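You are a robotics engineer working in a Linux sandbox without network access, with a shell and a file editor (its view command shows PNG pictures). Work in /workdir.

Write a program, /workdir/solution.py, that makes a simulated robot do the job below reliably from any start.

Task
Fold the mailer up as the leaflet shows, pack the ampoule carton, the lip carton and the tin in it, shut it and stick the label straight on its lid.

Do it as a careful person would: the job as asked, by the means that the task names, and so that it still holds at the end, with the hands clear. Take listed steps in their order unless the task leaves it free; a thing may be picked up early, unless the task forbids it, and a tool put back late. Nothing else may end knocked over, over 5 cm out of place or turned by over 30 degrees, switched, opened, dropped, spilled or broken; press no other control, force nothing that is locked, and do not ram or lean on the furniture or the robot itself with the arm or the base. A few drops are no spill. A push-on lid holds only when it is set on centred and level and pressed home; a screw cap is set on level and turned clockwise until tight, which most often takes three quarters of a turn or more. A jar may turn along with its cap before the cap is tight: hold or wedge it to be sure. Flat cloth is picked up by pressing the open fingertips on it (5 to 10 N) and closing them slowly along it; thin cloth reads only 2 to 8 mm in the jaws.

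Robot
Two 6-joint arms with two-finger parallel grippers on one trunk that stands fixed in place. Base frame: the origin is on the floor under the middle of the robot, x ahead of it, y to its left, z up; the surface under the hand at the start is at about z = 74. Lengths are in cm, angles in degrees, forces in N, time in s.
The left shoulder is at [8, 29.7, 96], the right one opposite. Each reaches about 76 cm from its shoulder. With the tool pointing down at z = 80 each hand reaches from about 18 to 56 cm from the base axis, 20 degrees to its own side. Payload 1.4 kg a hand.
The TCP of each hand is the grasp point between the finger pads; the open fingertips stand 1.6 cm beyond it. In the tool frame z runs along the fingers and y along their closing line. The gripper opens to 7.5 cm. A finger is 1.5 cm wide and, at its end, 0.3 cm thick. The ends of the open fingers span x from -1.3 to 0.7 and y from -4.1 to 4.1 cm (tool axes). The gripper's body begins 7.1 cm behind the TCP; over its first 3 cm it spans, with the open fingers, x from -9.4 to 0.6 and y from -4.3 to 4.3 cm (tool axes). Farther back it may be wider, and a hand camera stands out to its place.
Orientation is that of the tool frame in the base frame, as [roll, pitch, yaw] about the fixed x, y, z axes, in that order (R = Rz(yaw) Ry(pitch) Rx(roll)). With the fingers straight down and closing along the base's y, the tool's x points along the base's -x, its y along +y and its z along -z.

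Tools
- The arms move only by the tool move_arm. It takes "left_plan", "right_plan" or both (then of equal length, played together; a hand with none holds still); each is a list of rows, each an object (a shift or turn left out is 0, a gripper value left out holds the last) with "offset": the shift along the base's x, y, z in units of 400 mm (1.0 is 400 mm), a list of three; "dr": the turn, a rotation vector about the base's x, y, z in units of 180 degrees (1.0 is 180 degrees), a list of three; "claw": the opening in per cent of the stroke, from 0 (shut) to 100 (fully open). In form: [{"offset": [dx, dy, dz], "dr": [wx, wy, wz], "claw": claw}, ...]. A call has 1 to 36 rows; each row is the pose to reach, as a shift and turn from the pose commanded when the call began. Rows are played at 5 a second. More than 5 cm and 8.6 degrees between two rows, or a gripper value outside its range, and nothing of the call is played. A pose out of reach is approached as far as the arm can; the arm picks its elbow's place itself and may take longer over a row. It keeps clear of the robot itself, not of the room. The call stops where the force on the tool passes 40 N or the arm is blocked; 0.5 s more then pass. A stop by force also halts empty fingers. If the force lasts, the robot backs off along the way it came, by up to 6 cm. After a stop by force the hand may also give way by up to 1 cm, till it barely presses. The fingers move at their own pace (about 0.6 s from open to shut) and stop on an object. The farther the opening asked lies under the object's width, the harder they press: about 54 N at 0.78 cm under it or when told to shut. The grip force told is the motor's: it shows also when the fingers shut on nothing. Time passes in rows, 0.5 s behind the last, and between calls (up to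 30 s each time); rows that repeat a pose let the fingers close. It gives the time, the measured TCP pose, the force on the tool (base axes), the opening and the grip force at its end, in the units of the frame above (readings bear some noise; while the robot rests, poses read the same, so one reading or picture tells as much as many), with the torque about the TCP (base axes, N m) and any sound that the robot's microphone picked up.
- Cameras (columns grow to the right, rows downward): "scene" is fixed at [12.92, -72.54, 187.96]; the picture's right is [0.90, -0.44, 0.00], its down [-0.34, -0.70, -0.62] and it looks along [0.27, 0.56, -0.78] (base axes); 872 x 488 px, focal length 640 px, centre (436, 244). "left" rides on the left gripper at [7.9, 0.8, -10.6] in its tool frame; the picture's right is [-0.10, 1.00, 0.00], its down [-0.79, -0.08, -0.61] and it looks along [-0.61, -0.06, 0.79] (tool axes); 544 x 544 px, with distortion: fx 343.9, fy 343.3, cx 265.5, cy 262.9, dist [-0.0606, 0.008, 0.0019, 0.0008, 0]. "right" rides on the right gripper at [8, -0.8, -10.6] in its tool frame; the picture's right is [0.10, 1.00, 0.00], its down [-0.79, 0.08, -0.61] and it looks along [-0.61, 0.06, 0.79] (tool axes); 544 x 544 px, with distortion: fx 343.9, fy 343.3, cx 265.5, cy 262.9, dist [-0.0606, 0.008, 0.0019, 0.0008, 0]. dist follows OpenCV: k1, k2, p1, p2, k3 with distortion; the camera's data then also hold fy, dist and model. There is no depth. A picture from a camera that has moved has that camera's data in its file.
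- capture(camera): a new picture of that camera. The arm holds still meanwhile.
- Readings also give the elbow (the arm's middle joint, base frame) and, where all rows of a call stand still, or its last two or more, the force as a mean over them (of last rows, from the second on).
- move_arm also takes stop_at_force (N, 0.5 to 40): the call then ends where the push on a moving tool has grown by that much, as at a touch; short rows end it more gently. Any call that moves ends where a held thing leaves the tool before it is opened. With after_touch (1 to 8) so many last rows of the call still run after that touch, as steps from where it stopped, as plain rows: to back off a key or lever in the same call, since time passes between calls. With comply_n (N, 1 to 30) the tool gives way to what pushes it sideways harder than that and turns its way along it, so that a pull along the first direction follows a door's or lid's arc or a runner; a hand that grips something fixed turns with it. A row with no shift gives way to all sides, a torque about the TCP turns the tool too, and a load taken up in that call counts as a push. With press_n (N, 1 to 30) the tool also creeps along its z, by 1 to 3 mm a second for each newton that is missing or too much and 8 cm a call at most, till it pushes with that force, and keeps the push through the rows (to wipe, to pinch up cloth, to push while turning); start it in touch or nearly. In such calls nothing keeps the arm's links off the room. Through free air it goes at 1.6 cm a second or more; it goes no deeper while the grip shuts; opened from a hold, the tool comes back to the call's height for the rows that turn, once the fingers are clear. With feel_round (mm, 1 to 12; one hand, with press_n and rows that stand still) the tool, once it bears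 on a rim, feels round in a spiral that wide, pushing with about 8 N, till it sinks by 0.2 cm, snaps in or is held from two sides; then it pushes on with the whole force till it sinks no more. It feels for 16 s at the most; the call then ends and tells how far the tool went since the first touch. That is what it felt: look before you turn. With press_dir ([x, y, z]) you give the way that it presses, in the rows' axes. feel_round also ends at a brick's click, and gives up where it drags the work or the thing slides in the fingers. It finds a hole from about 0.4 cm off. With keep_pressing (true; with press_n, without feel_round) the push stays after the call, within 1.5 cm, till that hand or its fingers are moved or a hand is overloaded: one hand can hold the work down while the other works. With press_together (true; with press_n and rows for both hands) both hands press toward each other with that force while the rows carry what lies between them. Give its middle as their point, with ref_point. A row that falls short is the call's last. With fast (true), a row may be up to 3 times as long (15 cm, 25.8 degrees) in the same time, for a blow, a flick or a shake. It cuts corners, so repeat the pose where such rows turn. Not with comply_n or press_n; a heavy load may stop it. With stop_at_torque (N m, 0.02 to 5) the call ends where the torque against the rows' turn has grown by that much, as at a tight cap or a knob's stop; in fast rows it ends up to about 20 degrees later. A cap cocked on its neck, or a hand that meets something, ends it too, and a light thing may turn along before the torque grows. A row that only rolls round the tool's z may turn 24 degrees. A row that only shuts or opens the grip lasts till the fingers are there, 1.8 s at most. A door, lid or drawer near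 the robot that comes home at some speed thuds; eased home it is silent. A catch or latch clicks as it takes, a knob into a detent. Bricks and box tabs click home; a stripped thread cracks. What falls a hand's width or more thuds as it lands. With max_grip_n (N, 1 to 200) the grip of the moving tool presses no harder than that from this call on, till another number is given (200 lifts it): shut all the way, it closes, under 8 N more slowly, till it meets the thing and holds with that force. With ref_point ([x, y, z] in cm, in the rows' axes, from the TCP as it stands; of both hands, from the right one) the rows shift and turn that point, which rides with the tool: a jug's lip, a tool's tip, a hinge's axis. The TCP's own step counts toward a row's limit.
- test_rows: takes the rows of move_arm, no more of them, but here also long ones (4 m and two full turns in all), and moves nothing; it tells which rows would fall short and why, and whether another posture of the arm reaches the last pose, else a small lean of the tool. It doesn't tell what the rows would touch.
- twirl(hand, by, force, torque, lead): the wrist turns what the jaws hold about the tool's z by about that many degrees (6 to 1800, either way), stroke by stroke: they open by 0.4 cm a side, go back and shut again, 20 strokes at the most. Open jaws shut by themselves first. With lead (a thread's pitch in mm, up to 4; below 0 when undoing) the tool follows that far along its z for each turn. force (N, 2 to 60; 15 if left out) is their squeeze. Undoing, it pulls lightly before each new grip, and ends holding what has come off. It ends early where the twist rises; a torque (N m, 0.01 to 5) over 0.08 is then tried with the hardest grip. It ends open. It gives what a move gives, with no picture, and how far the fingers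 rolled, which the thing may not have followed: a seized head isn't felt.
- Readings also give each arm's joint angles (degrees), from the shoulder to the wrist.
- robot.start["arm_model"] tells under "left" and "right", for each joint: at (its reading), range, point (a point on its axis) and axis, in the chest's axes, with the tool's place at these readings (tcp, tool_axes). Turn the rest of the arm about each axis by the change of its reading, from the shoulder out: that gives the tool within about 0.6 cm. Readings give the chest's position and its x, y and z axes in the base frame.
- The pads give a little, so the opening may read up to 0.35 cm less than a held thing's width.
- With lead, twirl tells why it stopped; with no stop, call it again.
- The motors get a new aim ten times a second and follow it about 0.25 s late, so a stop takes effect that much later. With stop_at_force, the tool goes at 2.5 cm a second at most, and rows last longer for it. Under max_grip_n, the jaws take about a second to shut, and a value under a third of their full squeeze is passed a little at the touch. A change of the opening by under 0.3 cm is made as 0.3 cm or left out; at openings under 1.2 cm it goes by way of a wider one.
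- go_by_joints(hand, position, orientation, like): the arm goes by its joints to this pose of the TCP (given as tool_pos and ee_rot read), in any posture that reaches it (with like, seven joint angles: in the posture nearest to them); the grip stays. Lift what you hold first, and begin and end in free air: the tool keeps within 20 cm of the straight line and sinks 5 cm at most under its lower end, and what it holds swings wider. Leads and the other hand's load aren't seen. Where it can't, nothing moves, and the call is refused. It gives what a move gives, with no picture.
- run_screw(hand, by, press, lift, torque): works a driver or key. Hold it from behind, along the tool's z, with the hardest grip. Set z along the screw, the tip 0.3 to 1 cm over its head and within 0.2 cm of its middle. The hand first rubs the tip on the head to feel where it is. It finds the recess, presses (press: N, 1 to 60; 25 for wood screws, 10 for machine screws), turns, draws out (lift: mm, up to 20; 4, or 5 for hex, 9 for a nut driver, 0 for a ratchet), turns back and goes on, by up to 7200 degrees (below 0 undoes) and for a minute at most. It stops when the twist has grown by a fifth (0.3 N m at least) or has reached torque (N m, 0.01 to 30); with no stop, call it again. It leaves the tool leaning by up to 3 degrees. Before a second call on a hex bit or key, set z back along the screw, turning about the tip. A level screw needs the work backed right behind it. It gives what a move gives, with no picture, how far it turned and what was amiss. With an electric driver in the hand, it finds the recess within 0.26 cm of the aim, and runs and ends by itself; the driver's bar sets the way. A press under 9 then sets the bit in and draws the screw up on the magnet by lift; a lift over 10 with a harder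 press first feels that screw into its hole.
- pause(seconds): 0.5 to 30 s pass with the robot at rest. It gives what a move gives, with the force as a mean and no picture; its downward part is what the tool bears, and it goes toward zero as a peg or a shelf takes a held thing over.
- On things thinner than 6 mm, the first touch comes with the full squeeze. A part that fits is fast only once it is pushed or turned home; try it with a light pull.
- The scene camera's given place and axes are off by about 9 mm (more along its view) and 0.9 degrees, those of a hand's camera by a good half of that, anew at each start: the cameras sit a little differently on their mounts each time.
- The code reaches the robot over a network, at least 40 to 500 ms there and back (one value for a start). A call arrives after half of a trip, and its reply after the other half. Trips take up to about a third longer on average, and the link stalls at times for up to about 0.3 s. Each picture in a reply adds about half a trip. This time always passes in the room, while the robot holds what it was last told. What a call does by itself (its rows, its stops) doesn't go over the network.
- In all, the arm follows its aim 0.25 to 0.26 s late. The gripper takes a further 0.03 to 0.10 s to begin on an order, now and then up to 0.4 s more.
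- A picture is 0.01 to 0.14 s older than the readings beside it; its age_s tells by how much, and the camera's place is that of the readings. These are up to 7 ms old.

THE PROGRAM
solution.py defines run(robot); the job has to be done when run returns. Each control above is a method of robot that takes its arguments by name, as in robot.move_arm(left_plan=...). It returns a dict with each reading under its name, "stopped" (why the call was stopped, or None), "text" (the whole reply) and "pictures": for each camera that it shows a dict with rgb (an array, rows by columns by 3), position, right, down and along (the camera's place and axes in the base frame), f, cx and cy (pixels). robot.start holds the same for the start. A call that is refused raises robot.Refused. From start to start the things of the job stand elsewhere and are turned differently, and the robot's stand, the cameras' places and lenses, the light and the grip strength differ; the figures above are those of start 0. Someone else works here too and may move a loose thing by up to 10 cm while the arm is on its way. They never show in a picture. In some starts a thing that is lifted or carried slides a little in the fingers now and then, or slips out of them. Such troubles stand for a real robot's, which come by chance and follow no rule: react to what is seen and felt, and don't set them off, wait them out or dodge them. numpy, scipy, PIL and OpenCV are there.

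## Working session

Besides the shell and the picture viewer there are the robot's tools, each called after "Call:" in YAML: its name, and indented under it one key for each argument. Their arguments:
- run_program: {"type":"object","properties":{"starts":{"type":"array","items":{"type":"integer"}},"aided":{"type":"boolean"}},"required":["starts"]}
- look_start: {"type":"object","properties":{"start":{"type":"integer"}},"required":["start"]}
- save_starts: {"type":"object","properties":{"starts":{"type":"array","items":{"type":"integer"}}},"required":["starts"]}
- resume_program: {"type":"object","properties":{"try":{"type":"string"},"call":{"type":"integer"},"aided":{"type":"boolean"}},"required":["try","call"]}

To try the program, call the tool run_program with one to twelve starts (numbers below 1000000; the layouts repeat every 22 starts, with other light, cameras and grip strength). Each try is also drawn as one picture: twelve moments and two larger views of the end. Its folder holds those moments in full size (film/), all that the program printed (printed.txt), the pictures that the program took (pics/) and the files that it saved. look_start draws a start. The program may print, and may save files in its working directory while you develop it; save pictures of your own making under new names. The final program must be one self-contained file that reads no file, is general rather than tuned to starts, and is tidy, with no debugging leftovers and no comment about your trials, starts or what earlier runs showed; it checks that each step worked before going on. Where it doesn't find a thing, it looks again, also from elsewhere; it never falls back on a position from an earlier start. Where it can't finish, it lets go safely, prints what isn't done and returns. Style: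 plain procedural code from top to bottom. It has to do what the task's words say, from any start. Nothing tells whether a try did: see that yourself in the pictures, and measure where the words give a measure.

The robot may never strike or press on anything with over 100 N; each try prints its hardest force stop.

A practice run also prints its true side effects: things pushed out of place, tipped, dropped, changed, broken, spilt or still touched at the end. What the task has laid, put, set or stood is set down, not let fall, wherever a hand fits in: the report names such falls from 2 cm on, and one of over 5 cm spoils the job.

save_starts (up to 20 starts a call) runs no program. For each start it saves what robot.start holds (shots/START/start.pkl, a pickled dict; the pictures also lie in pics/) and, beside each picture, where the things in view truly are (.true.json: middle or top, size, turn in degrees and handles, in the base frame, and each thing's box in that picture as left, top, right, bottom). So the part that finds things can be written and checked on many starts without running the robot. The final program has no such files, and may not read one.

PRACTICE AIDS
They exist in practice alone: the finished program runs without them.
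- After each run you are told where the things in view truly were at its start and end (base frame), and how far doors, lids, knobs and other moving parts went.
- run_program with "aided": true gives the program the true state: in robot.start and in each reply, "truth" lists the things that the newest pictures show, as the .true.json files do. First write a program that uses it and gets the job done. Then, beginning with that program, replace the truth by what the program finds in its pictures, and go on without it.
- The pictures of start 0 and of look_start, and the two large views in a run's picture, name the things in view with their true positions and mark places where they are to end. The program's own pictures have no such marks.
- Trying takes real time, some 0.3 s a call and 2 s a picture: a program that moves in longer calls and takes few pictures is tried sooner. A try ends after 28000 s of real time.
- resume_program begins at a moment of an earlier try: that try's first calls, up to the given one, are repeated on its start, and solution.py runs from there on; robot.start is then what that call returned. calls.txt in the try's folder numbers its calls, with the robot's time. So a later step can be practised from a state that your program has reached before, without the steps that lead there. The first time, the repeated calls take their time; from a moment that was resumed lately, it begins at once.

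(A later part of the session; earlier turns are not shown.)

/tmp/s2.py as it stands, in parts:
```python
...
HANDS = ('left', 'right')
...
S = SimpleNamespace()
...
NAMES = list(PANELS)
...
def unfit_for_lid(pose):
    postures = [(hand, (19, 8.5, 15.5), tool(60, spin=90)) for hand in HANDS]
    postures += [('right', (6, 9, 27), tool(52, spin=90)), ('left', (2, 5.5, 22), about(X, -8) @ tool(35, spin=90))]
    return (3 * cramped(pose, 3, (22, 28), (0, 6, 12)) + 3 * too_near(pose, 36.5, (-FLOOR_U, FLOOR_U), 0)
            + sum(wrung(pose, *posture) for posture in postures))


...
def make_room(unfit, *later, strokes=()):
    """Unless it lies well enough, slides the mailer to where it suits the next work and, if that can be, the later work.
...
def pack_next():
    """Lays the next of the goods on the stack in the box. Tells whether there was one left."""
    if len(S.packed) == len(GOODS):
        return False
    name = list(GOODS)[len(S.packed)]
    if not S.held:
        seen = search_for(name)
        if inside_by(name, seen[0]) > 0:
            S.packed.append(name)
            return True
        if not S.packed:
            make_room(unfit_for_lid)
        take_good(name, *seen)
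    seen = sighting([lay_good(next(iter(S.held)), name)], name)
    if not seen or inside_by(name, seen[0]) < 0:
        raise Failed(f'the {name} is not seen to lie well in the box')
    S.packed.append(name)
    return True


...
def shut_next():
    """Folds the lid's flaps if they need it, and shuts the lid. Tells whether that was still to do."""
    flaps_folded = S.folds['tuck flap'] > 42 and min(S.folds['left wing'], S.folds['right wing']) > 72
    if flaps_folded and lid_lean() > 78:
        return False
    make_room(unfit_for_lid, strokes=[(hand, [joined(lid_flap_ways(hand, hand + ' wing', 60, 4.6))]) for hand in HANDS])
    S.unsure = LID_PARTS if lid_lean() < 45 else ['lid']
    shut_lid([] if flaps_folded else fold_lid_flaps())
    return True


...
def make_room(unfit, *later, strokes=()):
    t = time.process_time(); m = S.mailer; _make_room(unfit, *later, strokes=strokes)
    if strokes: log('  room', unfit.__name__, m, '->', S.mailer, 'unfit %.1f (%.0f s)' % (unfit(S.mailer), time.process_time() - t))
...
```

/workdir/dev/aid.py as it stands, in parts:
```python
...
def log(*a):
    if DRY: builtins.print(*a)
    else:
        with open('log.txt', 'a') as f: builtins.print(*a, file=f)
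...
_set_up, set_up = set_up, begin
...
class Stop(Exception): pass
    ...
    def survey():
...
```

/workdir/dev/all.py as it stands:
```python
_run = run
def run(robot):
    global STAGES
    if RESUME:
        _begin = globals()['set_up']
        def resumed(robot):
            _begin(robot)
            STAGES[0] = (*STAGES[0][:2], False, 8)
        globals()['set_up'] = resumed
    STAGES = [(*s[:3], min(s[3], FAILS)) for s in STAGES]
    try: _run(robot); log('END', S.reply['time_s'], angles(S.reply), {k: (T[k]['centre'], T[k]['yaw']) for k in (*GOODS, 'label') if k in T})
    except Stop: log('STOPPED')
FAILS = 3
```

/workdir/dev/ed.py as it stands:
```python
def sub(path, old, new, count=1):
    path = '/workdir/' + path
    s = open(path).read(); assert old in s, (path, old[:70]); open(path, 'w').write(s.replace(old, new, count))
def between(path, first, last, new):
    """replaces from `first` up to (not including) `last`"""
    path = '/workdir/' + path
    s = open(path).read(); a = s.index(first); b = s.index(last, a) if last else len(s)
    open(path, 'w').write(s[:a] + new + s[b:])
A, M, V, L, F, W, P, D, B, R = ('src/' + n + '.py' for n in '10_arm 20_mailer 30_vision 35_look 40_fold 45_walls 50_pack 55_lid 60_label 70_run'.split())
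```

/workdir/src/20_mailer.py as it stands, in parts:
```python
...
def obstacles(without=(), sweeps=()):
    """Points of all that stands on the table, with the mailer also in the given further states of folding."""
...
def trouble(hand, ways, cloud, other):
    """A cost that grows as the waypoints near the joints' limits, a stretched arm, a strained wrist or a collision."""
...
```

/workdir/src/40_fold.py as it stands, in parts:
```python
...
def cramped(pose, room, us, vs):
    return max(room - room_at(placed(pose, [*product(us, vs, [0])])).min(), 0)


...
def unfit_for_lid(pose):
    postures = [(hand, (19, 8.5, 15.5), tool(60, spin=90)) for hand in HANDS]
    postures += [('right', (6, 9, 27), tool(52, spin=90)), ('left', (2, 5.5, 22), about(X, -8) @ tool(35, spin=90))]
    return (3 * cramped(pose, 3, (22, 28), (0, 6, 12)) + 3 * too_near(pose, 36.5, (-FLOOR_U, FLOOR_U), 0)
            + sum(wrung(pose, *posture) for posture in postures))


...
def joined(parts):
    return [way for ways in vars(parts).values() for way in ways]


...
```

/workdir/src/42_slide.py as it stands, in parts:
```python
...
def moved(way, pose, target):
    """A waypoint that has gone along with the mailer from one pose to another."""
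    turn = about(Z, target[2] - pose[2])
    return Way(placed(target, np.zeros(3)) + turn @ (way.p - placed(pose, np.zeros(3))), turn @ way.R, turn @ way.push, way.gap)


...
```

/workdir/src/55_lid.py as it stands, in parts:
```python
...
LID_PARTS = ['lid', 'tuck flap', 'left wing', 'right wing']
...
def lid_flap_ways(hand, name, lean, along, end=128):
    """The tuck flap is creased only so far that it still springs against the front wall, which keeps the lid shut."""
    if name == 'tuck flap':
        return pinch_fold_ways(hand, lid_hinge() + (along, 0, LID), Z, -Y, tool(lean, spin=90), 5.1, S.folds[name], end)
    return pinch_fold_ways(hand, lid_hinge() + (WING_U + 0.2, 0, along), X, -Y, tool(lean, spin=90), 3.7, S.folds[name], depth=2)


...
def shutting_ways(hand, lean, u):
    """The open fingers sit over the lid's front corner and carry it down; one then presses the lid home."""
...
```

```bash
cd /workdir && cat > dev/t_map.py <<'E'
def run(robot):
    set_up(robot); survey()
    S.folds.update({n: 90 for n in NAMES[1:] if n not in LID_PARTS}); first = S.mailer = np.array([38., 0, -90])
    cloud = obstacles(without=NAMES[1:])
    strokes = [('right', [joined(lid_flap_ways('right', 'tuck flap', l, 1)) for l in (52, 45)]), ('right', [joined(lid_flap_ways('right', 'right wing', 60, 4.6))]),
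               ('left', [joined(lid_flap_ways('left', 'left wing', 60, 4.6))]), ('left', [joined(shutting_ways('left', l, 2)) for l in (35, 25)])]
    for x in (36.5, 38.5, 40.5):
      for yaw in (-100, -90, -80):
        row = ''
        for y in (-6, -3, 0, 3, 6, 9, 12):
            pose = np.array([x, y, yaw])
            ex = [min(trouble(h, [moved(w, first, pose) for w in ways], cloud, None) for ways in o) for h, o in strokes]
            row += ' | %2.0f %2.0f:' % (3 * cramped(pose, 3, (22, 28), (0, 6, 12)), unfit_for_lid(pose) - 3 * cramped(pose, 3, (22, 28), (0, 6, 12))) + ','.join('%.0f' % min(e, 99) for e in ex)
        log(x, yaw, row)
E
dev/mk dev/t_map.py -d 10 3
```

```text
--- start 10
36.5 -100  | 20 89:0,3,0,99 | 26 24:0,3,0,99 | 20 27:0,3,2,5 | 22 51:0,3,99,3 | 16 92:0,3,99,4 |  8 150:0,3,99,5 |  1 232:0,0,99,99
36.5 -90  | 22  9:0,3,0,1 | 22  0:0,3,0,0 | 22  0:0,3,0,0 | 22  0:0,3,0,0 | 14  9:0,3,0,0 |  6 31:0,3,99,0 |  0 62:0,0,99,0
36.5 -80  | 27 114:99,99,0,0 | 20 57:7,99,0,0 | 26 22:3,6,0,0 | 20  8:3,3,0,0 | 10  8:6,3,0,0 |  2 14:99,1,0,0 |  0 108:99,0,4,0
38.5 -100  | 18 189:0,3,0,99 | 27 116:0,3,1,99 | 20 75:0,3,99,99 | 27 98:0,3,99,99 | 18 154:0,3,99,99 | 10 248:0,3,99,99 |  2 461:0,0,99,99
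38.5 -90  | 25 13:0,3,0,8 | 21  1:0,3,0,2 | 25  0:0,3,0,0 | 21  0:0,3,0,0 | 14  7:0,3,0,0 |  8 28:0,3,99,0 |  0 68:2,0,99,1
38.5 -80  | 26 202:99,99,0,0 | 20 117:99,99,0,0 | 22 62:99,99,0,0 | 20 37:99,4,0,0 | 10 84:99,3,0,0 |  4 127:99,2,0,0 |  0 205:99,0,2,0
40.5 -100  | 21 352:0,3,3,99 | 26 262:0,3,99,99 | 20 246:0,3,99,99 | 26 284:0,3,99,99 | 20 391:0,3,99,99 | 10 536:0,3,99,99 |  2 734:0,0,99,99
40.5 -90  | 23 130:1,5,0,99 | 22 22:0,3,0,99 | 23  8:1,3,0,6 | 22  5:1,3,0,2 | 14 16:2,3,2,2 |  6 49:5,3,99,3 |  0 106:99,0,99,5
40.5 -80  | 25 546:99,99,0,2 | 20 334:99,99,0,0 | 25 227:99,99,0,0 | 21 191:99,99,0,0 | 14 209:99,7,0,0 |  4 265:99,4,0,0 |  0 366:99,2,1,0
dry ok 16.4 s 6 calls 6 looks
--- start 3
36.5 -100  | 16 89:0,3,0,99 |  8 24:0,3,0,99 |  0 27:0,0,2,5 |  0 51:0,0,99,3 |  0 92:0,0,99,4 |  0 150:0,0,99,5 |  0 232:0,0,99,99
36.5 -90  | 14  9:0,3,0,1 |  4  0:0,3,0,0 |  0  0:0,0,0,0 |  0  0:0,0,0,0 |  0  9:0,0,0,0 |  0 31:0,0,99,0 |  0 62:0,0,99,0
36.5 -80  | 10 114:99,99,0,0 |  2 57:7,99,0,0 |  0 22:3,2,0,0 |  0  8:3,0,0,0 |  0  8:6,0,0,0 |  0 14:99,0,0,0 |  0 108:99,0,4,0
38.5 -100  | 17 189:0,3,0,99 | 10 116:0,3,1,99 |  2 75:0,0,99,99 |  0 98:0,0,99,99 |  0 154:0,0,99,99 |  0 248:0,0,99,99 |  0 461:0,0,99,99
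38.5 -90  | 14 13:0,3,0,8 |  4  1:0,3,0,2 |  0  0:0,0,0,0 |  0  0:0,0,0,0 |  0  7:0,0,0,0 |  0 28:0,0,99,0 |  0 68:2,0,99,1
38.5 -80  | 10 202:99,99,0,0 |  2 117:99,99,0,0 |  0 62:99,99,0,0 |  0 37:99,1,0,0 |  0 84:99,0,0,0 |  0 127:99,0,0,0 |  0 205:99,0,2,0
40.5 -100  | 20 352:0,3,3,99 | 10 262:0,3,99,99 |  2 246:0,0,99,99 |  0 284:0,0,99,99 |  0 391:0,0,99,99 |  0 536:0,0,99,99 |  0 734:0,0,99,99
40.5 -90  | 14 130:1,5,0,99 |  4 22:0,3,0,99 |  0  8:1,0,0,6 |  0  5:1,0,0,2 |  0 16:2,0,2,2 |  0 49:5,0,99,3 |  0 106:99,0,99,5
40.5 -80  | 12 546:99,99,0,2 |  4 334:99,99,0,0 |  0 227:99,99,0,0 |  0 191:99,99,0,0 |  0 209:99,3,0,0 |  0 265:99,2,0,0 |  0 366:99,2,1,0
dry ok 18.8 s 6 calls 6 looks
```

```bash
cd /workdir && python3 - <<'E'
import sys; sys.path.insert(0,'dev')
from ed import *
sub(D,"""    make_room(unfit_for_lid, strokes=[(hand, [joined(lid_flap_ways(hand, hand + ' wing', 60, 4.6))]) for hand in HANDS])
""","""    make_room(unfit_for_lid)
""")
sub(F,"return (3 * cramped(pose, 3, (22, 28), (0, 6, 12)) + 3 * too_near","return (0.5 * cramped(pose, 3, (22, 28), (0, 6, 12)) + 3 * too_near")
E
dev/mk dev/all.py; cp solution.py /tmp/s2.py; (for k in 10 1 2 4 5 7 8; do echo "--- $k"; python3 /tmp/s2.py $k | grep -v " cap "; done > /tmp/d1.txt 2>&1 & for k in 9 14 16 18 19 20 3; do echo "--- $k"; python3 /tmp/s2.py $k | grep -v " cap "; done > /tmp/d2.txt 2>&1; wait); cut -c1-170 /tmp/d1.txt /tmp/d2.txt | grep -v "^  plan\|sight\|END\|PRINT The l\|fold_front_ear\|  room\|  drag"
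```

```text
--- 10
> slide_box [ 38.7    6.61 -86.83] (array([ 37.5,   6. , -90. ]),)
> slide_box [ 37.5   6.  -90. ] (array([ 37.5,   7.5, -90. ]),)
> slide_box [ 37.5   7.5 -90. ] (array([  36.5,    4.5, -100. ]),)
  TRAVEL right arrive room -0.1 margin 9 cloud 5.5 ball 47 row 7/18 at [13.  6. 16.] table 12.6 beam -0.1 arm 22.6
> slide_box [  36.5    4.5 -100. ] (array([ 36.5,  19.5, -90. ]),)
  choose hold_down l {'place': (3, 0), 'lean': 20, 'forward': 10, 'turn': (25, 90)} cost 3.8 margin 32 q3 132 strain 15 room 0.7 (2.6s) cloud 0.7 ball 19 row 4/8 at [-1. 
> slide_box [ 36.5  19.5 -90. ] (array([ 38.5,  -1.5, -90. ]),)
  choose plan_lid_flap r {'lean': 60, 'along': 4.6} cost 3.2 margin 19 q3 79 strain 2 room 0.7 (0.1s) cloud 0.7 ball 38 row 26/50 at [26.  5.  8.] table 8.5 beam 21.0
  TRAVEL right take_label room 0.7 margin 9 cloud 0.7 ball 39 row 20/21 at [31. -1.  6.] table 4.3 beam 3.8 arm 42.8
dry ok 821.4 s 356 calls 98 looks
--- 1
> slide_box [ 38.    -7.75 -87.95] (array([ 38.5,  -9. , -90. ]),)
> slide_box [ 38.5  -9.  -90. ] (array([ 39.5,   4.5, -90. ]),)
dry ok 732.0 s 317 calls 84 looks
--- 2
> slide_box [ 37.52  -6.83 -90.43] (array([ 37.5,  -9. , -90. ]),)
> slide_box [ 37.5  -9.  -90. ] (array([ 38.5,   6. , -90. ]),)
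> slide_box [ 38.5   6.  -90. ] (array([ 38.5,   0. , -90. ]),)
dry ok 762.0 s 333 calls 90 looks
--- 4
> slide_box [ 38.56   0.46 -92.89] (array([ 38.5,  13.5, -90. ]),)
> slide_box [ 38.5  13.5 -90. ] (array([ 38.5,   1.5, -90. ]),)
  choose plan_lid_flap r {'lean': 60, 'along': 4.6} cost 3.2 margin 27 q3 83 strain 2 room 0.7 (0.1s) cloud 0.7 ball 38 row 3/50 at [28. 10.  8.] table 8.5 beam 21.0
  TRAVEL right lay_label room 1.0 margin 17 cloud 1.0 ball 55 row 0/22 at [35.  9.  8.] table 14.1 beam 10.6 arm 3.9
  choose lay_label l {'lean': 55, 'yaw': -15} cost 3.7 margin 33 q3 91 strain 6 room 0.6 (0.1s) cloud 0.7 ball 38 row 5/6 at [-10.   6.   7.] table 5.8 beam 20.9 arm 1.6
dry ok 740.2 s 318 calls 84 looks
--- 5
  choose hold_down l {'place': (8.4, 4.7), 'lean': 48, 'forward': -10, 'turn': (0, 45)} cost 17.7 margin 21 q3 43 strain 19 room 0.0 (2.7s) cloud 5.4 ball 38 row 4/8 at [
> slide_box [ 42.23  -7.12 -93.37] (array([ 38.5,  -9. , -90. ]),)
> slide_box [ 38.5  -9.  -90. ] (array([ 39.5,   4.5, -90. ]),)
dry ok 734.8 s 317 calls 84 looks
--- 7
  choose hold_down l {'place': (4.8, 4.7), 'lean': 48, 'forward': -10, 'turn': (0, 45)} cost 3.6 margin 34 q3 63 strain 20 room 1.1 (3.0s) 
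> slide_box [ 42.02  -1.81 -88.43] (array([ 38.5,  -9. , -90. ]),)
> slide_box [ 38.5  -9.  -90. ] (array([ 38.5,  12. , -90. ]),)
> slide_box [ 38.5  12.  -90. ] (array([ 38.5,   3. , -90. ]),)
dry ok 757.8 s 328 calls 86 looks
--- 8
> slide_box [ 37.79  -0.58 -93.27] (array([ 37.5,   4.5, -90. ]),)
> slide_box [ 37.5   4.5 -90. ] (array([  36.5,    0. , -100. ]),)
  TRAVEL right arrive room -0.1 margin 9 cloud 3.3 ball 47 row 3/11 at [13.  6. 16.] table 12.6 beam -0.1 arm 27.1
> slide_box [  36.5    0.  -100. ] (array([ 36.5,  15. , -90. ]),)
> slide_box [ 36.5  15.  -90. ] (array([ 38.5,   3. , -90. ]),)
  choose plan_lid_flap r {'lean': 60, 'along': 4.6} cost 3.2 margin 28 q3 84 strain 2 room 0.7 (0.1s) cloud 0.7 ball 38 row 3/50 at [28. 10.  8.] table 8.5 beam 21.0
  TRAVEL right take_label room 0.8 margin 6 cloud 0.8 ball 39 row 16/17 at [42. -1.  6.] table 3.5 beam 6.1 arm 48.5
dry ok 779.6 s 342 calls 92 looks
--- 9
> slide_box [ 37.68  -2.44 -91.3 ] (array([ 38.5,  -4.5, -90. ]),)
> slide_box [ 38.5  -4.5 -90. ] (array([ 38.5,   9. , -80. ]),)
> slide_box [ 38.5   9.  -80. ] (array([ 38.5,   1.5, -90. ]),)
  TRAVEL right take_label room 0.7 margin 10 cloud 0.7 ball 39 row 23/24 at [42. -2.  6.] table 4.3 beam 2.8 arm 50.3
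dry ok 764.4 s 333 calls 90 looks
--- 14
  choose hold_down l {'place': (8.4, 4.7), 'lean': 48, 'forward': -10, 'turn': (0, 45)} cost 4.2 margin 38 q3 63 strain 21 room 1.3 (3.0s) 
> slide_box [ 38.02 -11.54 -93.19] (array([ 38.5, -13.5, -90. ]),)
> slide_box [ 38.5 -13.5 -90. ] (array([ 39.5,   0. , -90. ]),)
dry ok 741.8 s 324 calls 88 looks
--- 16
> slide_box [ 37.56  -1.22 -91.45] (array([  38.5,   -4.5, -100. ]),)
> slide_box [  38.5   -4.5 -100. ] (array([ 40.5,  12. , -90. ]),)
> slide_box [ 40.5  12.  -90. ] (array([ 38.5,   3. , -90. ]),)
dry ok 755.4 s 330 calls 86 looks
--- 18
> slide_box [ 38.52  -1.67 -92.57] (array([ 38.5,  12. , -90. ]),)
> slide_box [ 38.5  12.  -90. ] (array([ 38.5,   3. , -90. ]),)
  TRAVEL right lay_label room 1.0 margin 15 cloud 1.0 ball 55 row 0/24 at [38.  9.  8.] table 14.1 beam 10.6 arm 2.6
  choose lay_label l {'lean': 55, 'yaw': -15} cost 3.8 margin 33 q3 92 strain 6 room 0.6 (0.1s) cloud 0.7 ball 38 row 5/6 at [-10.   6.   7.] table 5.8 beam 21.0 arm 1.6
dry ok 747.2 s 320 calls 84 looks
--- 19
> slide_box [ 38.47  -2.82 -88.01] (array([  38.5,   -1.5, -100. ]),)
> slide_box [  38.5   -1.5 -100. ] (array([ 38.5,  12. , -90. ]),)
> slide_box [ 38.5  12.  -90. ] (array([ 38.5,   1.5, -90. ]),)
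dry ok 749.8 s 327 calls 86 looks
--- 20
> slide_box [ 38.49   4.94 -93.42] (array([  38.5,    0. , -100. ]),)
> slide_box [  38.5    0.  -100. ] (array([ 36.5,  18. , -90. ]),)
  choose hold_down l {'place': (3, 0), 'lean': 20, 'forward': 10, 'turn': (25, 90)} cost 3.5 margin 33 q3 131 strain 15 room 0.8 (2.4s) cloud 0.8 ball 19 row 4/8 at [-1. 
> slide_box [ 36.5  18.  -90. ] (array([ 38.5,   3. , -90. ]),)
  choose plan_lid_flap r {'lean': 60, 'along': 4.6} cost 3.2 margin 28 q3 84 strain 2 room 0.7 (0.1s) cloud 0.7 ball 38 row 15/50 at [28.  5.  8.] table 8.5 beam 21.0
dry ok 787.8 s 339 calls 94 looks
--- 3
> slide_box [ 37.54  -4.74 -91.32] (array([  36.5,   -6. , -100. ]),)
  TRAVEL right arrive room -0.1 margin 4 cloud 3.3 ball 47 row 3/13 at [13.  6. 16.] table 12.6 beam -0.1 arm 33.3
> slide_box [  36.5   -6.  -100. ] (array([ 38.5,   7.5, -90. ]),)
> slide_box [ 38.5   7.5 -90. ] (array([ 38.5,   0. , -90. ]),)
  TRAVEL right take_label room 0.7 margin 8 cloud 0.7 ball 39 row 18/19 at [44. -2.  6.] table 2.1 beam 3.2 arm 51.3
dry ok 765.8 s 335 calls 90 looks
```

```bash
cd /workdir && python3 - <<'E'
import sys; sys.path.insert(0,'dev')
from ed import *
sub(F,"return (0.5 * cramped(pose, 3, (22, 28), (0, 6, 12)) + 3 * too_near","return (0.8 * max(35 - abs(S.places['label'][1] - pose[1]), 0) + 3 * too_near")
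E
dev/mk dev/all.py -d 10 | grep "slide\|dry"
```

```text
> slide_box [ 38.7    6.61 -86.83] (array([ 37.5,   6. , -90. ]),)
> slide_box [ 37.5   6.  -90. ] (array([ 37.5,   7.5, -90. ]),)
> slide_box [ 37.5   7.5 -90. ] (array([  36.5,    4.5, -100. ]),)
> slide_box [  36.5    4.5 -100. ] (array([ 36.5,  19.5, -90. ]),)
> slide_box [ 36.5  19.5 -90. ] (array([ 38.5,   3. , -90. ]),)
dry ok 825.0 s 357 calls 98 looks
```

Call:
run_program:
  starts: [1,2,4,5,6,7,8,10,11,12,14,15]
  aided: true

```text
start 1: the program ran to its end; ended at 279 s after 142 calls; force stops 12, the hardest at 56 N; side effects: none; picture: runs/078_start1/film.png
truly, at the start (base frame, cm): mailer middle [40.7, -3.7, 74.1], turned -99.0 degrees; ampoule carton middle [54.5, 28.5, 75.2], turned -88.0 degrees; mailer inside top [41.1, -3.8, 74.3], turned -99.0 degrees; lip carton middle [36.5, 28.5, 75.2], turned -88.0 degrees; tin middle [43.8, 28.5, 75.2], turned -90.0 degrees; label middle [47.0, -42.6, 81.5], turned -90.0 degrees; label feeder middle [51.3, -42.6, 77.7], turned -90.0 degrees; mailer right inner wall middle [37.5, -24.7, 74.1], turned to 0.0 degrees (shut 90.0, open 0.0); mailer right wall top middle [38.1, -21.0, 74.1], turned to 0.0 degrees (shut 90.0, open 0.0); goods tray middle [47.0, 28.5, 74.6], turned -90.0 degrees; mailer right outer wall middle [38.7, -17.3, 74.1], turned to -0.0 degrees (shut 90.0, open 0.0); mailer right front ear middle [30.0, -14.8, 74.1], turned to -0.0 degrees (shut 90.0, open 0.0); mailer right back ear middle [47.6, -17.4, 74.1], turned to 0.0 degrees (shut 90.0, open 0.0); mailer left inner wall middle [43.9, 17.2, 74.1], turned to 0.0 degrees (shut 90.0, open 0.0); mailer left front ear middle [33.8, 10.0, 74.1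], turned to -0.0 degrees (shut 90.0, open 0.0); mailer left wall top middle [43.4, 13.6, 74.1], turned to 0.0 degrees (shut 90.0, open 0.0)
truly, at the end (base frame, cm): mailer middle [46.9, -6.2, 74.1], turned -60.0 degrees; ampoule carton middle [54.5, 28.5, 75.2], turned -88.0 degrees; mailer inside top [47.3, -6.0, 74.3], turned -60.0 degrees; lip carton middle [36.5, 28.5, 75.2], turned -88.0 degrees; tin middle [43.8, 28.5, 75.2], turned -90.0 degrees; label middle [47.0, -42.6, 81.5], turned -90.0 degrees; mailer right front ear middle [45.7, -21.4, 75.0], turned to -0.2 degrees (shut 90.0, open 0.0); goods tray middle [47.0, 28.5, 74.6], turned -90.0 degrees; mailer left inner wall middle [36.2, 12.1, 74.2], turned to -0.0 degrees (shut 90.0, open 0.0); mailer front wall middle [39.2, -10.7, 75.1], turned to 15.6 degrees (shut 90.0, open 0.0); mailer left wall top middle [38.1, 8.9, 74.2], turned to -0.0 degrees (shut 90.0, open 0.0); label feeder middle [51.3, -42.6, 77.7], turned -90.0 degrees; mailer left outer wall middle [40.0, 5.7, 74.2], turned to 0.0 degrees (shut 90.0, open 0.0); mailer right outer wall middle [53.9, -18.1, 74.2], turned to 0.1 degrees (shut 90.0, open 0.0); mailer left back ear middle [48.3, 9.1, 74.2], turned to 0.3 degrees (shut 90.0, open 0.0); mailer right wall top middle [55.8, -21.3, 74.2], turned to -0.1 degrees (shut 90.0, open 0.0)
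truly, parts that move: mailer right inner wall turns from 90 (shut) to 0 (open) degrees: 0 at the start, -0.1 to 0 on the way, -0 at the end; mailer right wall top turns from 90 (shut) to 0 (open) degrees: 0 at the start, -0.1 to 0 on the way, -0.1 at the end; mailer right outer wall turns from 90 (shut) to 0 (open) degrees: -0 at the start, -0 to 0.1 on the way, 0.1 at the end; mailer right front ear turns from 90 (shut) to 0 (open) degrees: -0 at the start, -0.2 to 0.1 on the way, -0.2 at the end; mailer right back ear turns from 90 (shut) to 0 (open) degrees: 0 at the start, 0 to 0.3 on the way, 0.3 at the end; mailer left inner wall turns from 90 (shut) to 0 (open) degrees: 0 at the start, -0.1 to 0 on the way, -0 at the end; mailer left front ear turns from 90 (shut) to 0 (open) degrees: -0 at the start, -0.1 to -0 on the way, -0.1 at the end; mailer left wall top turns from 90 (shut) to 0 (open) degrees: 0 at the start, -0.1 to 0 on the way, -0 at the end
Trying again, as a hand was stopped on its way.
Trying again, as a hand was stopped on its way.
Trying again, as a hand was stopped on its way.
Stopped, as a hand was stopped on its way. Not done: folding the mailer, packing, shutting the lid, sticking the label on.

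start 2: the program ran to its end; ended at 1039 s after 592 calls; force stops 3, the hardest at 40 N; side effects: none; picture: runs/078_start2/film.png
truly, at the start (base frame, cm): mailer middle [33.9, -6.2, 74.1], turned -92.0 degrees; ampoule carton middle [49.5, 28.5, 75.2], turned -88.0 degrees; mailer inside top [34.3, -6.2, 74.3], turned -92.0 degrees; lip carton middle [31.5, 28.5, 75.2], turned -88.0 degrees; tin middle [38.8, 28.5, 75.2], turned -90.0 degrees; label middle [41.7, -43.3, 81.5], turned -69.0 degrees; mailer front wall middle [24.9, -5.9, 74.1], turned to 0.0 degrees (shut 90.0, open 0.0); mailer right front ear middle [24.6, -18.4, 74.1], turned to -0.0 degrees (shut 90.0, open 0.0); mailer left inner wall middle [34.7, 15.0, 74.1], turned to 0.0 degrees (shut 90.0, open 0.0); mailer left wall top middle [34.5, 11.3, 74.1], turned to 0.0 degrees (shut 90.0, open 0.0); mailer right outer wall middle [33.4, -19.9, 74.1], turned to -0.0 degrees (shut 90.0, open 0.0); mailer left front ear middle [25.5, 6.6, 74.1], turned to -0.0 degrees (shut 90.0, open 0.0); mailer left outer wall middle [34.4, 7.6, 74.1], turned to -0.0 degrees (shut 90.0, open 0.0); mailer back wall middle [43.0, -6.5, 74.1], turned to -0.0 degrees (shut 90.0, open 0.0); mailer right wall top middle [33.3, -23.6, 74.1], turned to 0.0 degrees (shut 90.0, open 0.0); mailer right back ear middle [42.4, -19.0, 74.1], turned to 0.0 degrees (shut 90.0, open 0.0)
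truly, at the end (base frame, cm): mailer middle [38.3, 0.8, 74.1], turned -91.0 degrees; ampoule carton middle [38.7, 0.9, 75.1], turned 169.0 degrees; label middle [38.3, -1.6, 80.9], turned -91.0 degrees; mailer right wall top middle [38.0, -14.6, 79.0], turned to 48.5 degrees (shut 90.0, open 0.0); mailer right inner wall middle [38.0, -11.6, 80.8], turned to 64.9 degrees (shut 90.0, open 0.0); mailer left wall top middle [38.6, 10.9, 81.0], turned to 79.7 degrees (shut 90.0, open 0.0); goods tray middle [42.0, 28.5, 74.6], turned -90.0 degrees; mailer left outer wall middle [38.6, 11.2, 77.6], turned to 89.7 degrees (shut 90.0, open 0.0); mailer right outer wall middle [38.0, -12.1, 76.4], turned to 41.4 degrees (shut 90.0, open 0.0); mailer left inner wall middle [38.5, 10.5, 77.7], turned to 99.6 degrees (shut 90.0, open 0.0); mailer right front ear middle [35.0, -9.1, 77.4], turned to 88.9 degrees (shut 90.0, open 0.0); label feeder middle [45.7, -41.8, 77.7], turned -69.0 degrees; mailer right back ear middle [41.2, -9.3, 77.4], turned to 88.7 degrees (shut 90.0, open 0.0); mailer lid middle [38.5, 0.8, 80.7], turned to 92.3 degrees (shut 90.0, open 0.0); mailer front wall middle [32.7, 1.0, 77.5], turned to 90.3 degrees (shut 90.0, open 0.0); mailer tuck flap middle [33.0, 1.0, 77.4], turned to 87.2 degrees (shut 90.0, open 0.0)
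truly, parts that move: mailer front wall turns from 90 (shut) to 0 (open) degrees: 0 at the start, 0 to 161.2 on the way, 90.3 at the end; mailer right front ear turns from 90 (shut) to 0 (open) degrees: -0 at the start, -77.4 to 172 on the way, 88.9 at the end; mailer left inner wall turns from 90 (shut) to 0 (open) degrees: 0 at the start, 0 to 110.7 on the way, 99.6 at the end; mailer left wall top turns from 90 (shut) to 0 (open) degrees: 0 at the start, 0 to 85.3 on the way, 79.7 at the end; mailer right outer wall turns from 90 (shut) to 0 (open) degrees: -0 at the start, -0 to 90.4 on the way, 41.4 at the end; mailer left front ear turns from 90 (shut) to 0 (open) degrees: -0 at the start, -77.4 to 172 on the way, 89.5 at the end; mailer left outer wall turns from 90 (shut) to 0 (open) degrees: -0 at the start, -0 to 90.4 on the way, 89.7 at the end; mailer back wall turns from 90 (shut) to 0 (open) degrees: -0 at the start, -0.1 to 90.1 on the way, 90.1 at the end
Trying again, as the tabs of the right wall did not click home.
Trying again, as the mailer is not as expected.
Trying again, as the right hand finds no way to its work.

start 4: the program ran to its end; ended at 251 s after 127 calls; force stops 12, the hardest at 54 N; side effects: none; picture: runs/078_start4/film.png
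truly, at the start (base frame, cm): mailer middle [38.0, 5.7, 74.1], turned -65.0 degrees; ampoule carton middle [54.7, 38.7, 75.2], turned -90.0 degrees; mailer inside top [38.4, 5.9, 74.3], turned -65.0 degrees; lip carton middle [36.8, 39.3, 75.2], turned -90.0 degrees; tin middle [44.1, 39.0, 75.2], turned -92.0 degrees; label middle [47.1, -34.2, 81.5], turned -70.0 degrees; label feeder middle [51.2, -32.8, 77.7], turned -70.0 degrees; mailer left inner wall middle [29.0, 24.9, 74.1], turned to 0.0 degrees (shut 90.0, open 0.0); mailer left wall top middle [30.5, 21.5, 74.1], turned to 0.0 degrees (shut 90.0, open 0.0); mailer left outer wall middle [32.1, 18.2, 74.1], turned to -0.0 degrees (shut 90.0, open 0.0); mailer left back ear middle [40.7, 20.9, 74.1], turned to 0.0 degrees (shut 90.0, open 0.0); goods tray middle [47.3, 38.9, 74.6], turned -92.0 degrees; mailer left lid wing middle [49.2, 24.0, 74.1], turned to 0.0 degrees (shut 90.0, open 0.0); mailer left front ear middle [24.6, 13.2, 74.1], turned to -0.0 degrees (shut 90.0, open 0.0); mailer right front ear middle [35.4, -9.4, 74.1], turned to -0.0 degrees (shut 90.0, open 0.0); mailer right inner wall middle [47.1, -13.4, 74.1], turned to 0.0 degrees (shut 90.0, open 0.0)
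truly, at the end (base frame, cm): mailer middle [44.2, 2.1, 74.1], turned -60.0 degrees; ampoule carton middle [54.7, 38.7, 75.2], turned -90.0 degrees; mailer inside top [44.6, 2.3, 74.3], turned -60.0 degrees; lip carton middle [36.8, 39.3, 75.2], turned -90.0 degrees; tin middle [44.1, 39.0, 75.2], turned -92.0 degrees; label middle [47.1, -34.2, 81.5], turned -70.0 degrees; mailer left inner wall middle [33.8, 20.5, 74.2], turned to -0.1 degrees (shut 90.0, open 0.0); mailer left wall top middle [35.6, 17.3, 74.2], turned to -0.1 degrees (shut 90.0, open 0.0); mailer left outer wall middle [37.5, 14.1, 74.2], turned to 0.2 degrees (shut 90.0, open 0.0); mailer right front ear middle [42.8, -13.1, 75.1], turned to -0.0 degrees (shut 90.0, open 0.0); label feeder middle [51.2, -32.8, 77.7], turned -70.0 degrees; mailer left front ear middle [30.4, 8.6, 75.1], turned to -0.0 degrees (shut 90.0, open 0.0); mailer left back ear middle [45.8, 17.4, 74.2], turned to 0.5 degrees (shut 90.0, open 0.0); goods tray middle [47.3, 38.9, 74.6], turned -92.0 degrees; mailer left lid wing middle [54.1, 21.1, 74.2], turned to 0.3 degrees (shut 90.0, open 0.0); mailer front wall middle [36.5, -2.3, 75.1], turned to 16.6 degrees (shut 90.0, open 0.0)
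truly, parts that move: mailer left inner wall turns from 90 (shut) to 0 (open) degrees: 0 at the start, -0.2 to 0 on the way, -0.1 at the end; mailer left wall top turns from 90 (shut) to 0 (open) degrees: 0 at the start, -0.2 to 0 on the way, -0.1 at the end; mailer left outer wall turns from 90 (shut) to 0 (open) degrees: -0 at the start, -0 to 1.6 on the way, 0.2 at the end; mailer left back ear turns from 90 (shut) to 0 (open) degrees: 0 at the start, 0 to 0.5 on the way, 0.5 at the end; mailer left lid wing turns from 90 (shut) to 0 (open) degrees: 0 at the start, 0 to 0.3 on the way, 0.3 at the end; mailer left front ear turns from 90 (shut) to 0 (open) degrees: -0 at the start, -0 to -0 on the way, -0 at the end; mailer right front ear turns from 90 (shut) to 0 (open) degrees: -0 at the start, -0 to -0 on the way, -0 at the end; mailer right inner wall turns from 90 (shut) to 0 (open) degrees: 0 at the start, -0.1 to 0 on the way, -0.1 at the end
Trying again, as a hand was stopped on its way.
Trying again, as a hand was stopped on its way.
Trying again, as a hand was stopped on its way.
Stopped, as a hand was stopped on its way. Not done: folding the mailer, packing, shutting the lid, sticking the label on.

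start 5: the program ran to its end; ended at 790 s after 466 calls; force stops 1, the hardest at 40 N; side effects: none; picture: runs/078_start5/film.png
truly, at the start (base frame, cm): mailer middle [44.5, -6.1, 74.1], turned -65.0 degrees; ampoule carton middle [59.2, 28.7, 75.2], turned -88.0 degrees; mailer inside top [44.9, -5.9, 74.3], turned -65.0 degrees; lip carton middle [41.2, 28.7, 75.2], turned -88.0 degrees; tin middle [48.5, 28.7, 75.2], turned -90.0 degrees; label middle [51.3, -42.8, 81.5], turned -88.0 degrees; label feeder middle [55.6, -42.6, 77.7], turned -88.0 degrees; mailer right front ear middle [41.8, -21.2, 74.1], turned to -0.0 degrees (shut 90.0, open 0.0); mailer right inner wall middle [53.6, -25.2, 74.1], turned to 0.0 degrees (shut 90.0, open 0.0); mailer right wall top middle [52.0, -21.9, 74.1], turned to 0.0 degrees (shut 90.0, open 0.0); goods tray middle [51.7, 28.7, 74.6], turned -90.0 degrees; mailer right outer wall middle [50.4, -18.5, 74.1], turned to -0.0 degrees (shut 90.0, open 0.0); mailer front wall middle [36.3, -9.9, 74.1], turned to 0.0 degrees (shut 90.0, open 0.0); mailer left inner wall middle [35.4, 13.1, 74.1], turned to 0.0 degrees (shut 90.0, open 0.0)
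truly, at the end (base frame, cm): mailer middle [38.2, 4.3, 74.1], turned -80.0 degrees; ampoule carton middle [59.2, 28.7, 75.2], turned -88.0 degrees; mailer inside top [38.6, 4.3, 74.3], turned -80.0 degrees; lip carton middle [41.2, 28.7, 75.2], turned -88.0 degrees; tin middle [48.5, 28.7, 75.2], turned -90.0 degrees; label middle [51.3, -42.8, 81.5], turned -88.0 degrees; mailer left lid wing middle [42.1, 16.9, 86.4], turned to 0.1 degrees (shut 90.0, open 0.0); mailer left wall top middle [36.4, 14.1, 81.0], turned to 86.1 degrees (shut 90.0, open 0.0); mailer left outer wall middle [36.4, 14.5, 77.6], turned to 89.6 degrees (shut 90.0, open 0.0); mailer left front ear middle [33.2, 13.6, 77.5], turned to 89.5 degrees (shut 90.0, open 0.0); mailer left inner wall middle [36.5, 13.8, 77.7], turned to 93.2 degrees (shut 90.0, open 0.0); mailer right inner wall middle [41.8, -16.5, 74.9], turned to 10.3 degrees (shut 90.0, open 0.0); mailer tuck flap middle [44.3, 5.4, 95.0], turned to 0.0 degrees (shut 90.0, open 0.0); mailer right lid wing middle [46.1, -6.2, 86.4], turned to 0.2 degrees (shut 90.0, open 0.0); mailer right wall top middle [41.2, -13.0, 74.2], turned to 2.3 degrees (shut 90.0, open 0.0); mailer right front ear middle [36.7, -6.0, 77.5], turned to 92.1 degrees (shut 90.0, open 0.0)
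truly, parts that move: mailer right front ear turns from 90 (shut) to 0 (open) degrees: -0 at the start, -69.9 to 172 on the way, 92.1 at the end; mailer right inner wall turns from 90 (shut) to 0 (open) degrees: 0 at the start, -0.1 to 32.6 on the way, 10.3 at the end; mailer right wall top turns from 90 (shut) to 0 (open) degrees: 0 at the start, -0.1 to 17.4 on the way, 2.3 at the end; mailer right outer wall turns from 90 (shut) to 0 (open) degrees: -0 at the start, -0 to 0.7 on the way, 0.1 at the end; mailer front wall turns from 90 (shut) to 0 (open) degrees: 0 at the start, 0 to 159.3 on the way, 88 at the end; mailer left inner wall turns from 90 (shut) to 0 (open) degrees: 0 at the start, -0.1 to 109.7 on the way, 93.2 at the end; mailer left wall top turns from 90 (shut) to 0 (open) degrees: 0 at the start, -0.1 to 87.3 on the way, 86.1 at the end; mailer left outer wall turns from 90 (shut) to 0 (open) degrees: -0 at the start, -0 to 90 on the way, 89.6 at the end
Trying again, as a hand was stopped on its way.
Trying again, as a hand was stopped on its way.
Trying again, as the mailer is not as expected.
Stopped, as the mailer is not as expected. Not done: folding the mailer, packing, shutting the lid, sticking the label on.

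start 6: the program ran to its end; ended at 753 s after 425 calls; force stops 0; side effects: ampoule carton was let fall 4 cm into its place; picture: runs/078_start6/film.png
truly, at the start (base frame, cm): mailer middle [49.0, -19.3, 74.1], turned -46.0 degrees; ampoule carton middle [66.1, 18.6, 75.2], turned -81.0 degrees; mailer inside top [49.3, -19.0, 74.3], turned -46.0 degrees; lip carton middle [48.3, 16.4, 75.2], turned -81.0 degrees; tin middle [55.5, 17.3, 75.2], turned -83.0 degrees; label middle [56.7, -49.5, 81.5], turned -88.0 degrees; mailer left front ear middle [33.9, -16.4, 74.1], turned to -0.0 degrees (shut 90.0, open 0.0); mailer left wall top middle [36.9, -6.7, 74.1], turned to -0.0 degrees (shut 90.0, open 0.0); mailer left outer wall middle [39.5, -9.4, 74.1], turned to -0.0 degrees (shut 90.0, open 0.0); mailer left inner wall middle [34.4, -4.0, 74.1], turned to 0.0 degrees (shut 90.0, open 0.0); mailer front wall middle [42.5, -25.5, 74.1], turned to 0.0 degrees (shut 90.0, open 0.0); mailer left back ear middle [46.8, -4.1, 74.1], turned to 0.0 degrees (shut 90.0, open 0.0); mailer back wall middle [55.6, -13.0, 74.1], turned to -0.0 degrees (shut 90.0, open 0.0); mailer right front ear middle [51.2, -34.5, 74.1], turned to -0.0 degrees (shut 90.0, open 0.0); mailer left lid wing middle [53.9, 1.6, 74.1], turned to 0.0 degrees (shut 90.0, open 0.0); mailer right outer wall middle [58.5, -29.2, 74.1], turned to -0.0 degrees (shut 90.0, open 0.0)
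truly, at the end (base frame, cm): mailer middle [37.1, 0.3, 74.1], turned -93.0 degrees; ampoule carton middle [64.7, 19.4, 75.2], turned -83.0 degrees; mailer inside top [37.5, 0.3, 74.3], turned -93.0 degrees; lip carton middle [48.1, 18.7, 75.2], turned -86.0 degrees; tin middle [55.4, 19.0, 75.2], turned -88.0 degrees; label middle [56.7, -49.5, 81.5], turned -88.0 degrees; mailer right lid wing middle [42.4, -11.7, 86.4], turned to 0.1 degrees (shut 90.0, open 0.0); mailer left lid wing middle [43.7, 11.7, 86.4], turned to 0.4 degrees (shut 90.0, open 0.0); mailer right wall top middle [36.6, -9.7, 81.0], turned to 88.5 degrees (shut 90.0, open 0.0); mailer right front ear middle [33.4, -9.5, 77.4], turned to 89.5 degrees (shut 90.0, open 0.0); mailer right outer wall middle [36.6, -10.0, 77.6], turned to 89.6 degrees (shut 90.0, open 0.0); mailer right inner wall middle [36.6, -9.3, 77.6], turned to 90.9 degrees (shut 90.0, open 0.0); mailer right back ear middle [39.8, -9.9, 77.5], turned to 89.5 degrees (shut 90.0, open 0.0); mailer tuck flap middle [43.3, 0.0, 95.0], turned to -0.0 degrees (shut 90.0, open 0.0); mailer lid middle [43.1, 0.0, 86.4], turned to -0.8 degrees (shut 90.0, open 0.0); mailer front wall middle [31.5, 0.6, 77.5], turned to 89.3 degrees (shut 90.0, open 0.0)
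truly, parts that move: mailer left front ear turns from 90 (shut) to 0 (open) degrees: -0 at the start, -77.9 to 172 on the way, 89.5 at the end; mailer left wall top turns from 90 (shut) to 0 (open) degrees: -0 at the start, -0 to 85.7 on the way, 82.5 at the end; mailer left outer wall turns from 90 (shut) to 0 (open) degrees: -0 at the start, -0 to 90.4 on the way, 89.6 at the end; mailer left inner wall turns from 90 (shut) to 0 (open) degrees: 0 at the start, 0 to 106.5 on the way, 96.8 at the end; mailer front wall turns from 90 (shut) to 0 (open) degrees: 0 at the start, -5.7 to 161.4 on the way, 89.3 at the end; mailer left back ear turns from 90 (shut) to 0 (open) degrees: 0 at the start, 0 to 172 on the way, 89.5 at the end; mailer back wall turns from 90 (shut) to 0 (open) degrees: -0 at the start, -0.2 to 89.4 on the way, 89.1 at the end; mailer right front ear turns from 90 (shut) to 0 (open) degrees: -0 at the start, -77.9 to 172 on the way, 89.5 at the end
Trying again, as a hand was stopped on its way.
Trying again, as the ampoule carton is not seen to lie well in the box.
Trying again, as a hand was stopped on its way.
Stopped, as the ampoule carton is not seen to lie well in the box. Not done: packing, shutting the lid, sticking the label on.

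start 7: the program ran to its end; ended at 996 s after 536 calls; force stops 3, the hardest at 40 N; side effects: none; picture: runs/078_start7/film.png
truly, at the start (base frame, cm): mailer middle [46.5, 5.7, 74.1], turned -103.0 degrees; ampoule carton middle [59.5, 38.5, 75.2], turned -88.0 degrees; mailer inside top [46.9, 5.6, 74.3], turned -103.0 degrees; lip carton middle [41.5, 38.5, 75.2], turned -88.0 degrees; tin middle [48.8, 38.5, 75.2], turned -90.0 degrees; label middle [51.3, -34.9, 81.5], turned -87.0 degrees; mailer left front ear middle [40.7, 19.9, 74.1], turned to -0.0 degrees (shut 90.0, open 0.0); mailer left wall top middle [50.5, 22.7, 74.1], turned to 0.0 degrees (shut 90.0, open 0.0); mailer left inner wall middle [51.3, 26.3, 74.1], turned to 0.0 degrees (shut 90.0, open 0.0); mailer left outer wall middle [49.6, 19.1, 74.1], turned to -0.0 degrees (shut 90.0, open 0.0); mailer front wall middle [37.7, 7.7, 74.1], turned to 0.0 degrees (shut 90.0, open 0.0); goods tray middle [52.0, 38.5, 74.6], turned -90.0 degrees; label feeder middle [55.6, -34.6, 77.7], turned -87.0 degrees; mailer left back ear middle [58.0, 15.8, 74.1], turned to 0.0 degrees (shut 90.0, open 0.0); mailer right inner wall middle [41.7, -14.9, 74.1], turned to 0.0 degrees (shut 90.0, open 0.0); mailer back wall middle [55.4, 3.6, 74.1], turned to -0.0 degrees (shut 90.0, open 0.0)
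truly, at the end (base frame, cm): mailer middle [37.7, 0.6, 74.1], turned -90.0 degrees; label middle [37.5, -1.9, 80.9], turned -89.0 degrees; mailer left wall top middle [37.7, 10.6, 81.0], turned to 85.5 degrees (shut 90.0, open 0.0); mailer right wall top middle [37.7, -9.4, 81.0], turned to 90.1 degrees (shut 90.0, open 0.0); mailer right front ear middle [34.5, -9.4, 77.4], turned to 89.5 degrees (shut 90.0, open 0.0); mailer right outer wall middle [37.7, -9.8, 77.6], turned to 89.6 degrees (shut 90.0, open 0.0); mailer left inner wall middle [37.7, 10.2, 77.7], turned to 93.9 degrees (shut 90.0, open 0.0); mailer left lid wing middle [37.9, 9.7, 78.2], turned to 92.9 degrees (shut 90.0, open 0.0); mailer right inner wall middle [37.7, -9.1, 77.6], turned to 89.3 degrees (shut 90.0, open 0.0); mailer right lid wing middle [37.8, -8.0, 78.3], turned to 103.2 degrees (shut 90.0, open 0.0); mailer lid middle [37.7, 0.6, 80.7], turned to 91.5 degrees (shut 90.0, open 0.0); label feeder middle [55.6, -34.6, 77.7], turned -87.0 degrees; goods tray middle [52.3, 38.6, 74.6], turned -90.0 degrees; mailer front wall middle [32.0, 0.6, 77.5], turned to 89.4 degrees (shut 90.0, open 0.0); mailer tuck flap middle [32.3, 0.6, 77.4], turned to 88.2 degrees (shut 90.0, open 0.0); mailer back wall middle [43.3, 0.6, 77.6], turned to 91.0 degrees (shut 90.0, open 0.0)
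truly, parts that move: mailer left front ear turns from 90 (shut) to 0 (open) degrees: -0 at the start, -60.3 to 172 on the way, 89.5 at the end; mailer left wall top turns from 90 (shut) to 0 (open) degrees: 0 at the start, 0 to 88.3 on the way, 85.5 at the end; mailer left inner wall turns from 90 (shut) to 0 (open) degrees: 0 at the start, -0.1 to 110.4 on the way, 93.9 at the end; mailer left outer wall turns from 90 (shut) to 0 (open) degrees: -0 at the start, -0 to 90.4 on the way, 89.6 at the end; mailer front wall turns from 90 (shut) to 0 (open) degrees: 0 at the start, 0 to 156.7 on the way, 89.4 at the end; mailer left back ear turns from 90 (shut) to 0 (open) degrees: 0 at the start, 0 to 172 on the way, 89.5 at the end; mailer right inner wall turns from 90 (shut) to 0 (open) degrees: 0 at the start, 0 to 112 on the way, 89.3 at the end; mailer back wall turns from 90 (shut) to 0 (open) degrees: -0 at the start, -0.1 to 91.1 on the way, 91 at the end
Trying again, as a hand was stopped on its way.
Trying again, as the mailer is not as expected.
Trying again, as the lip carton is no longer where it was.

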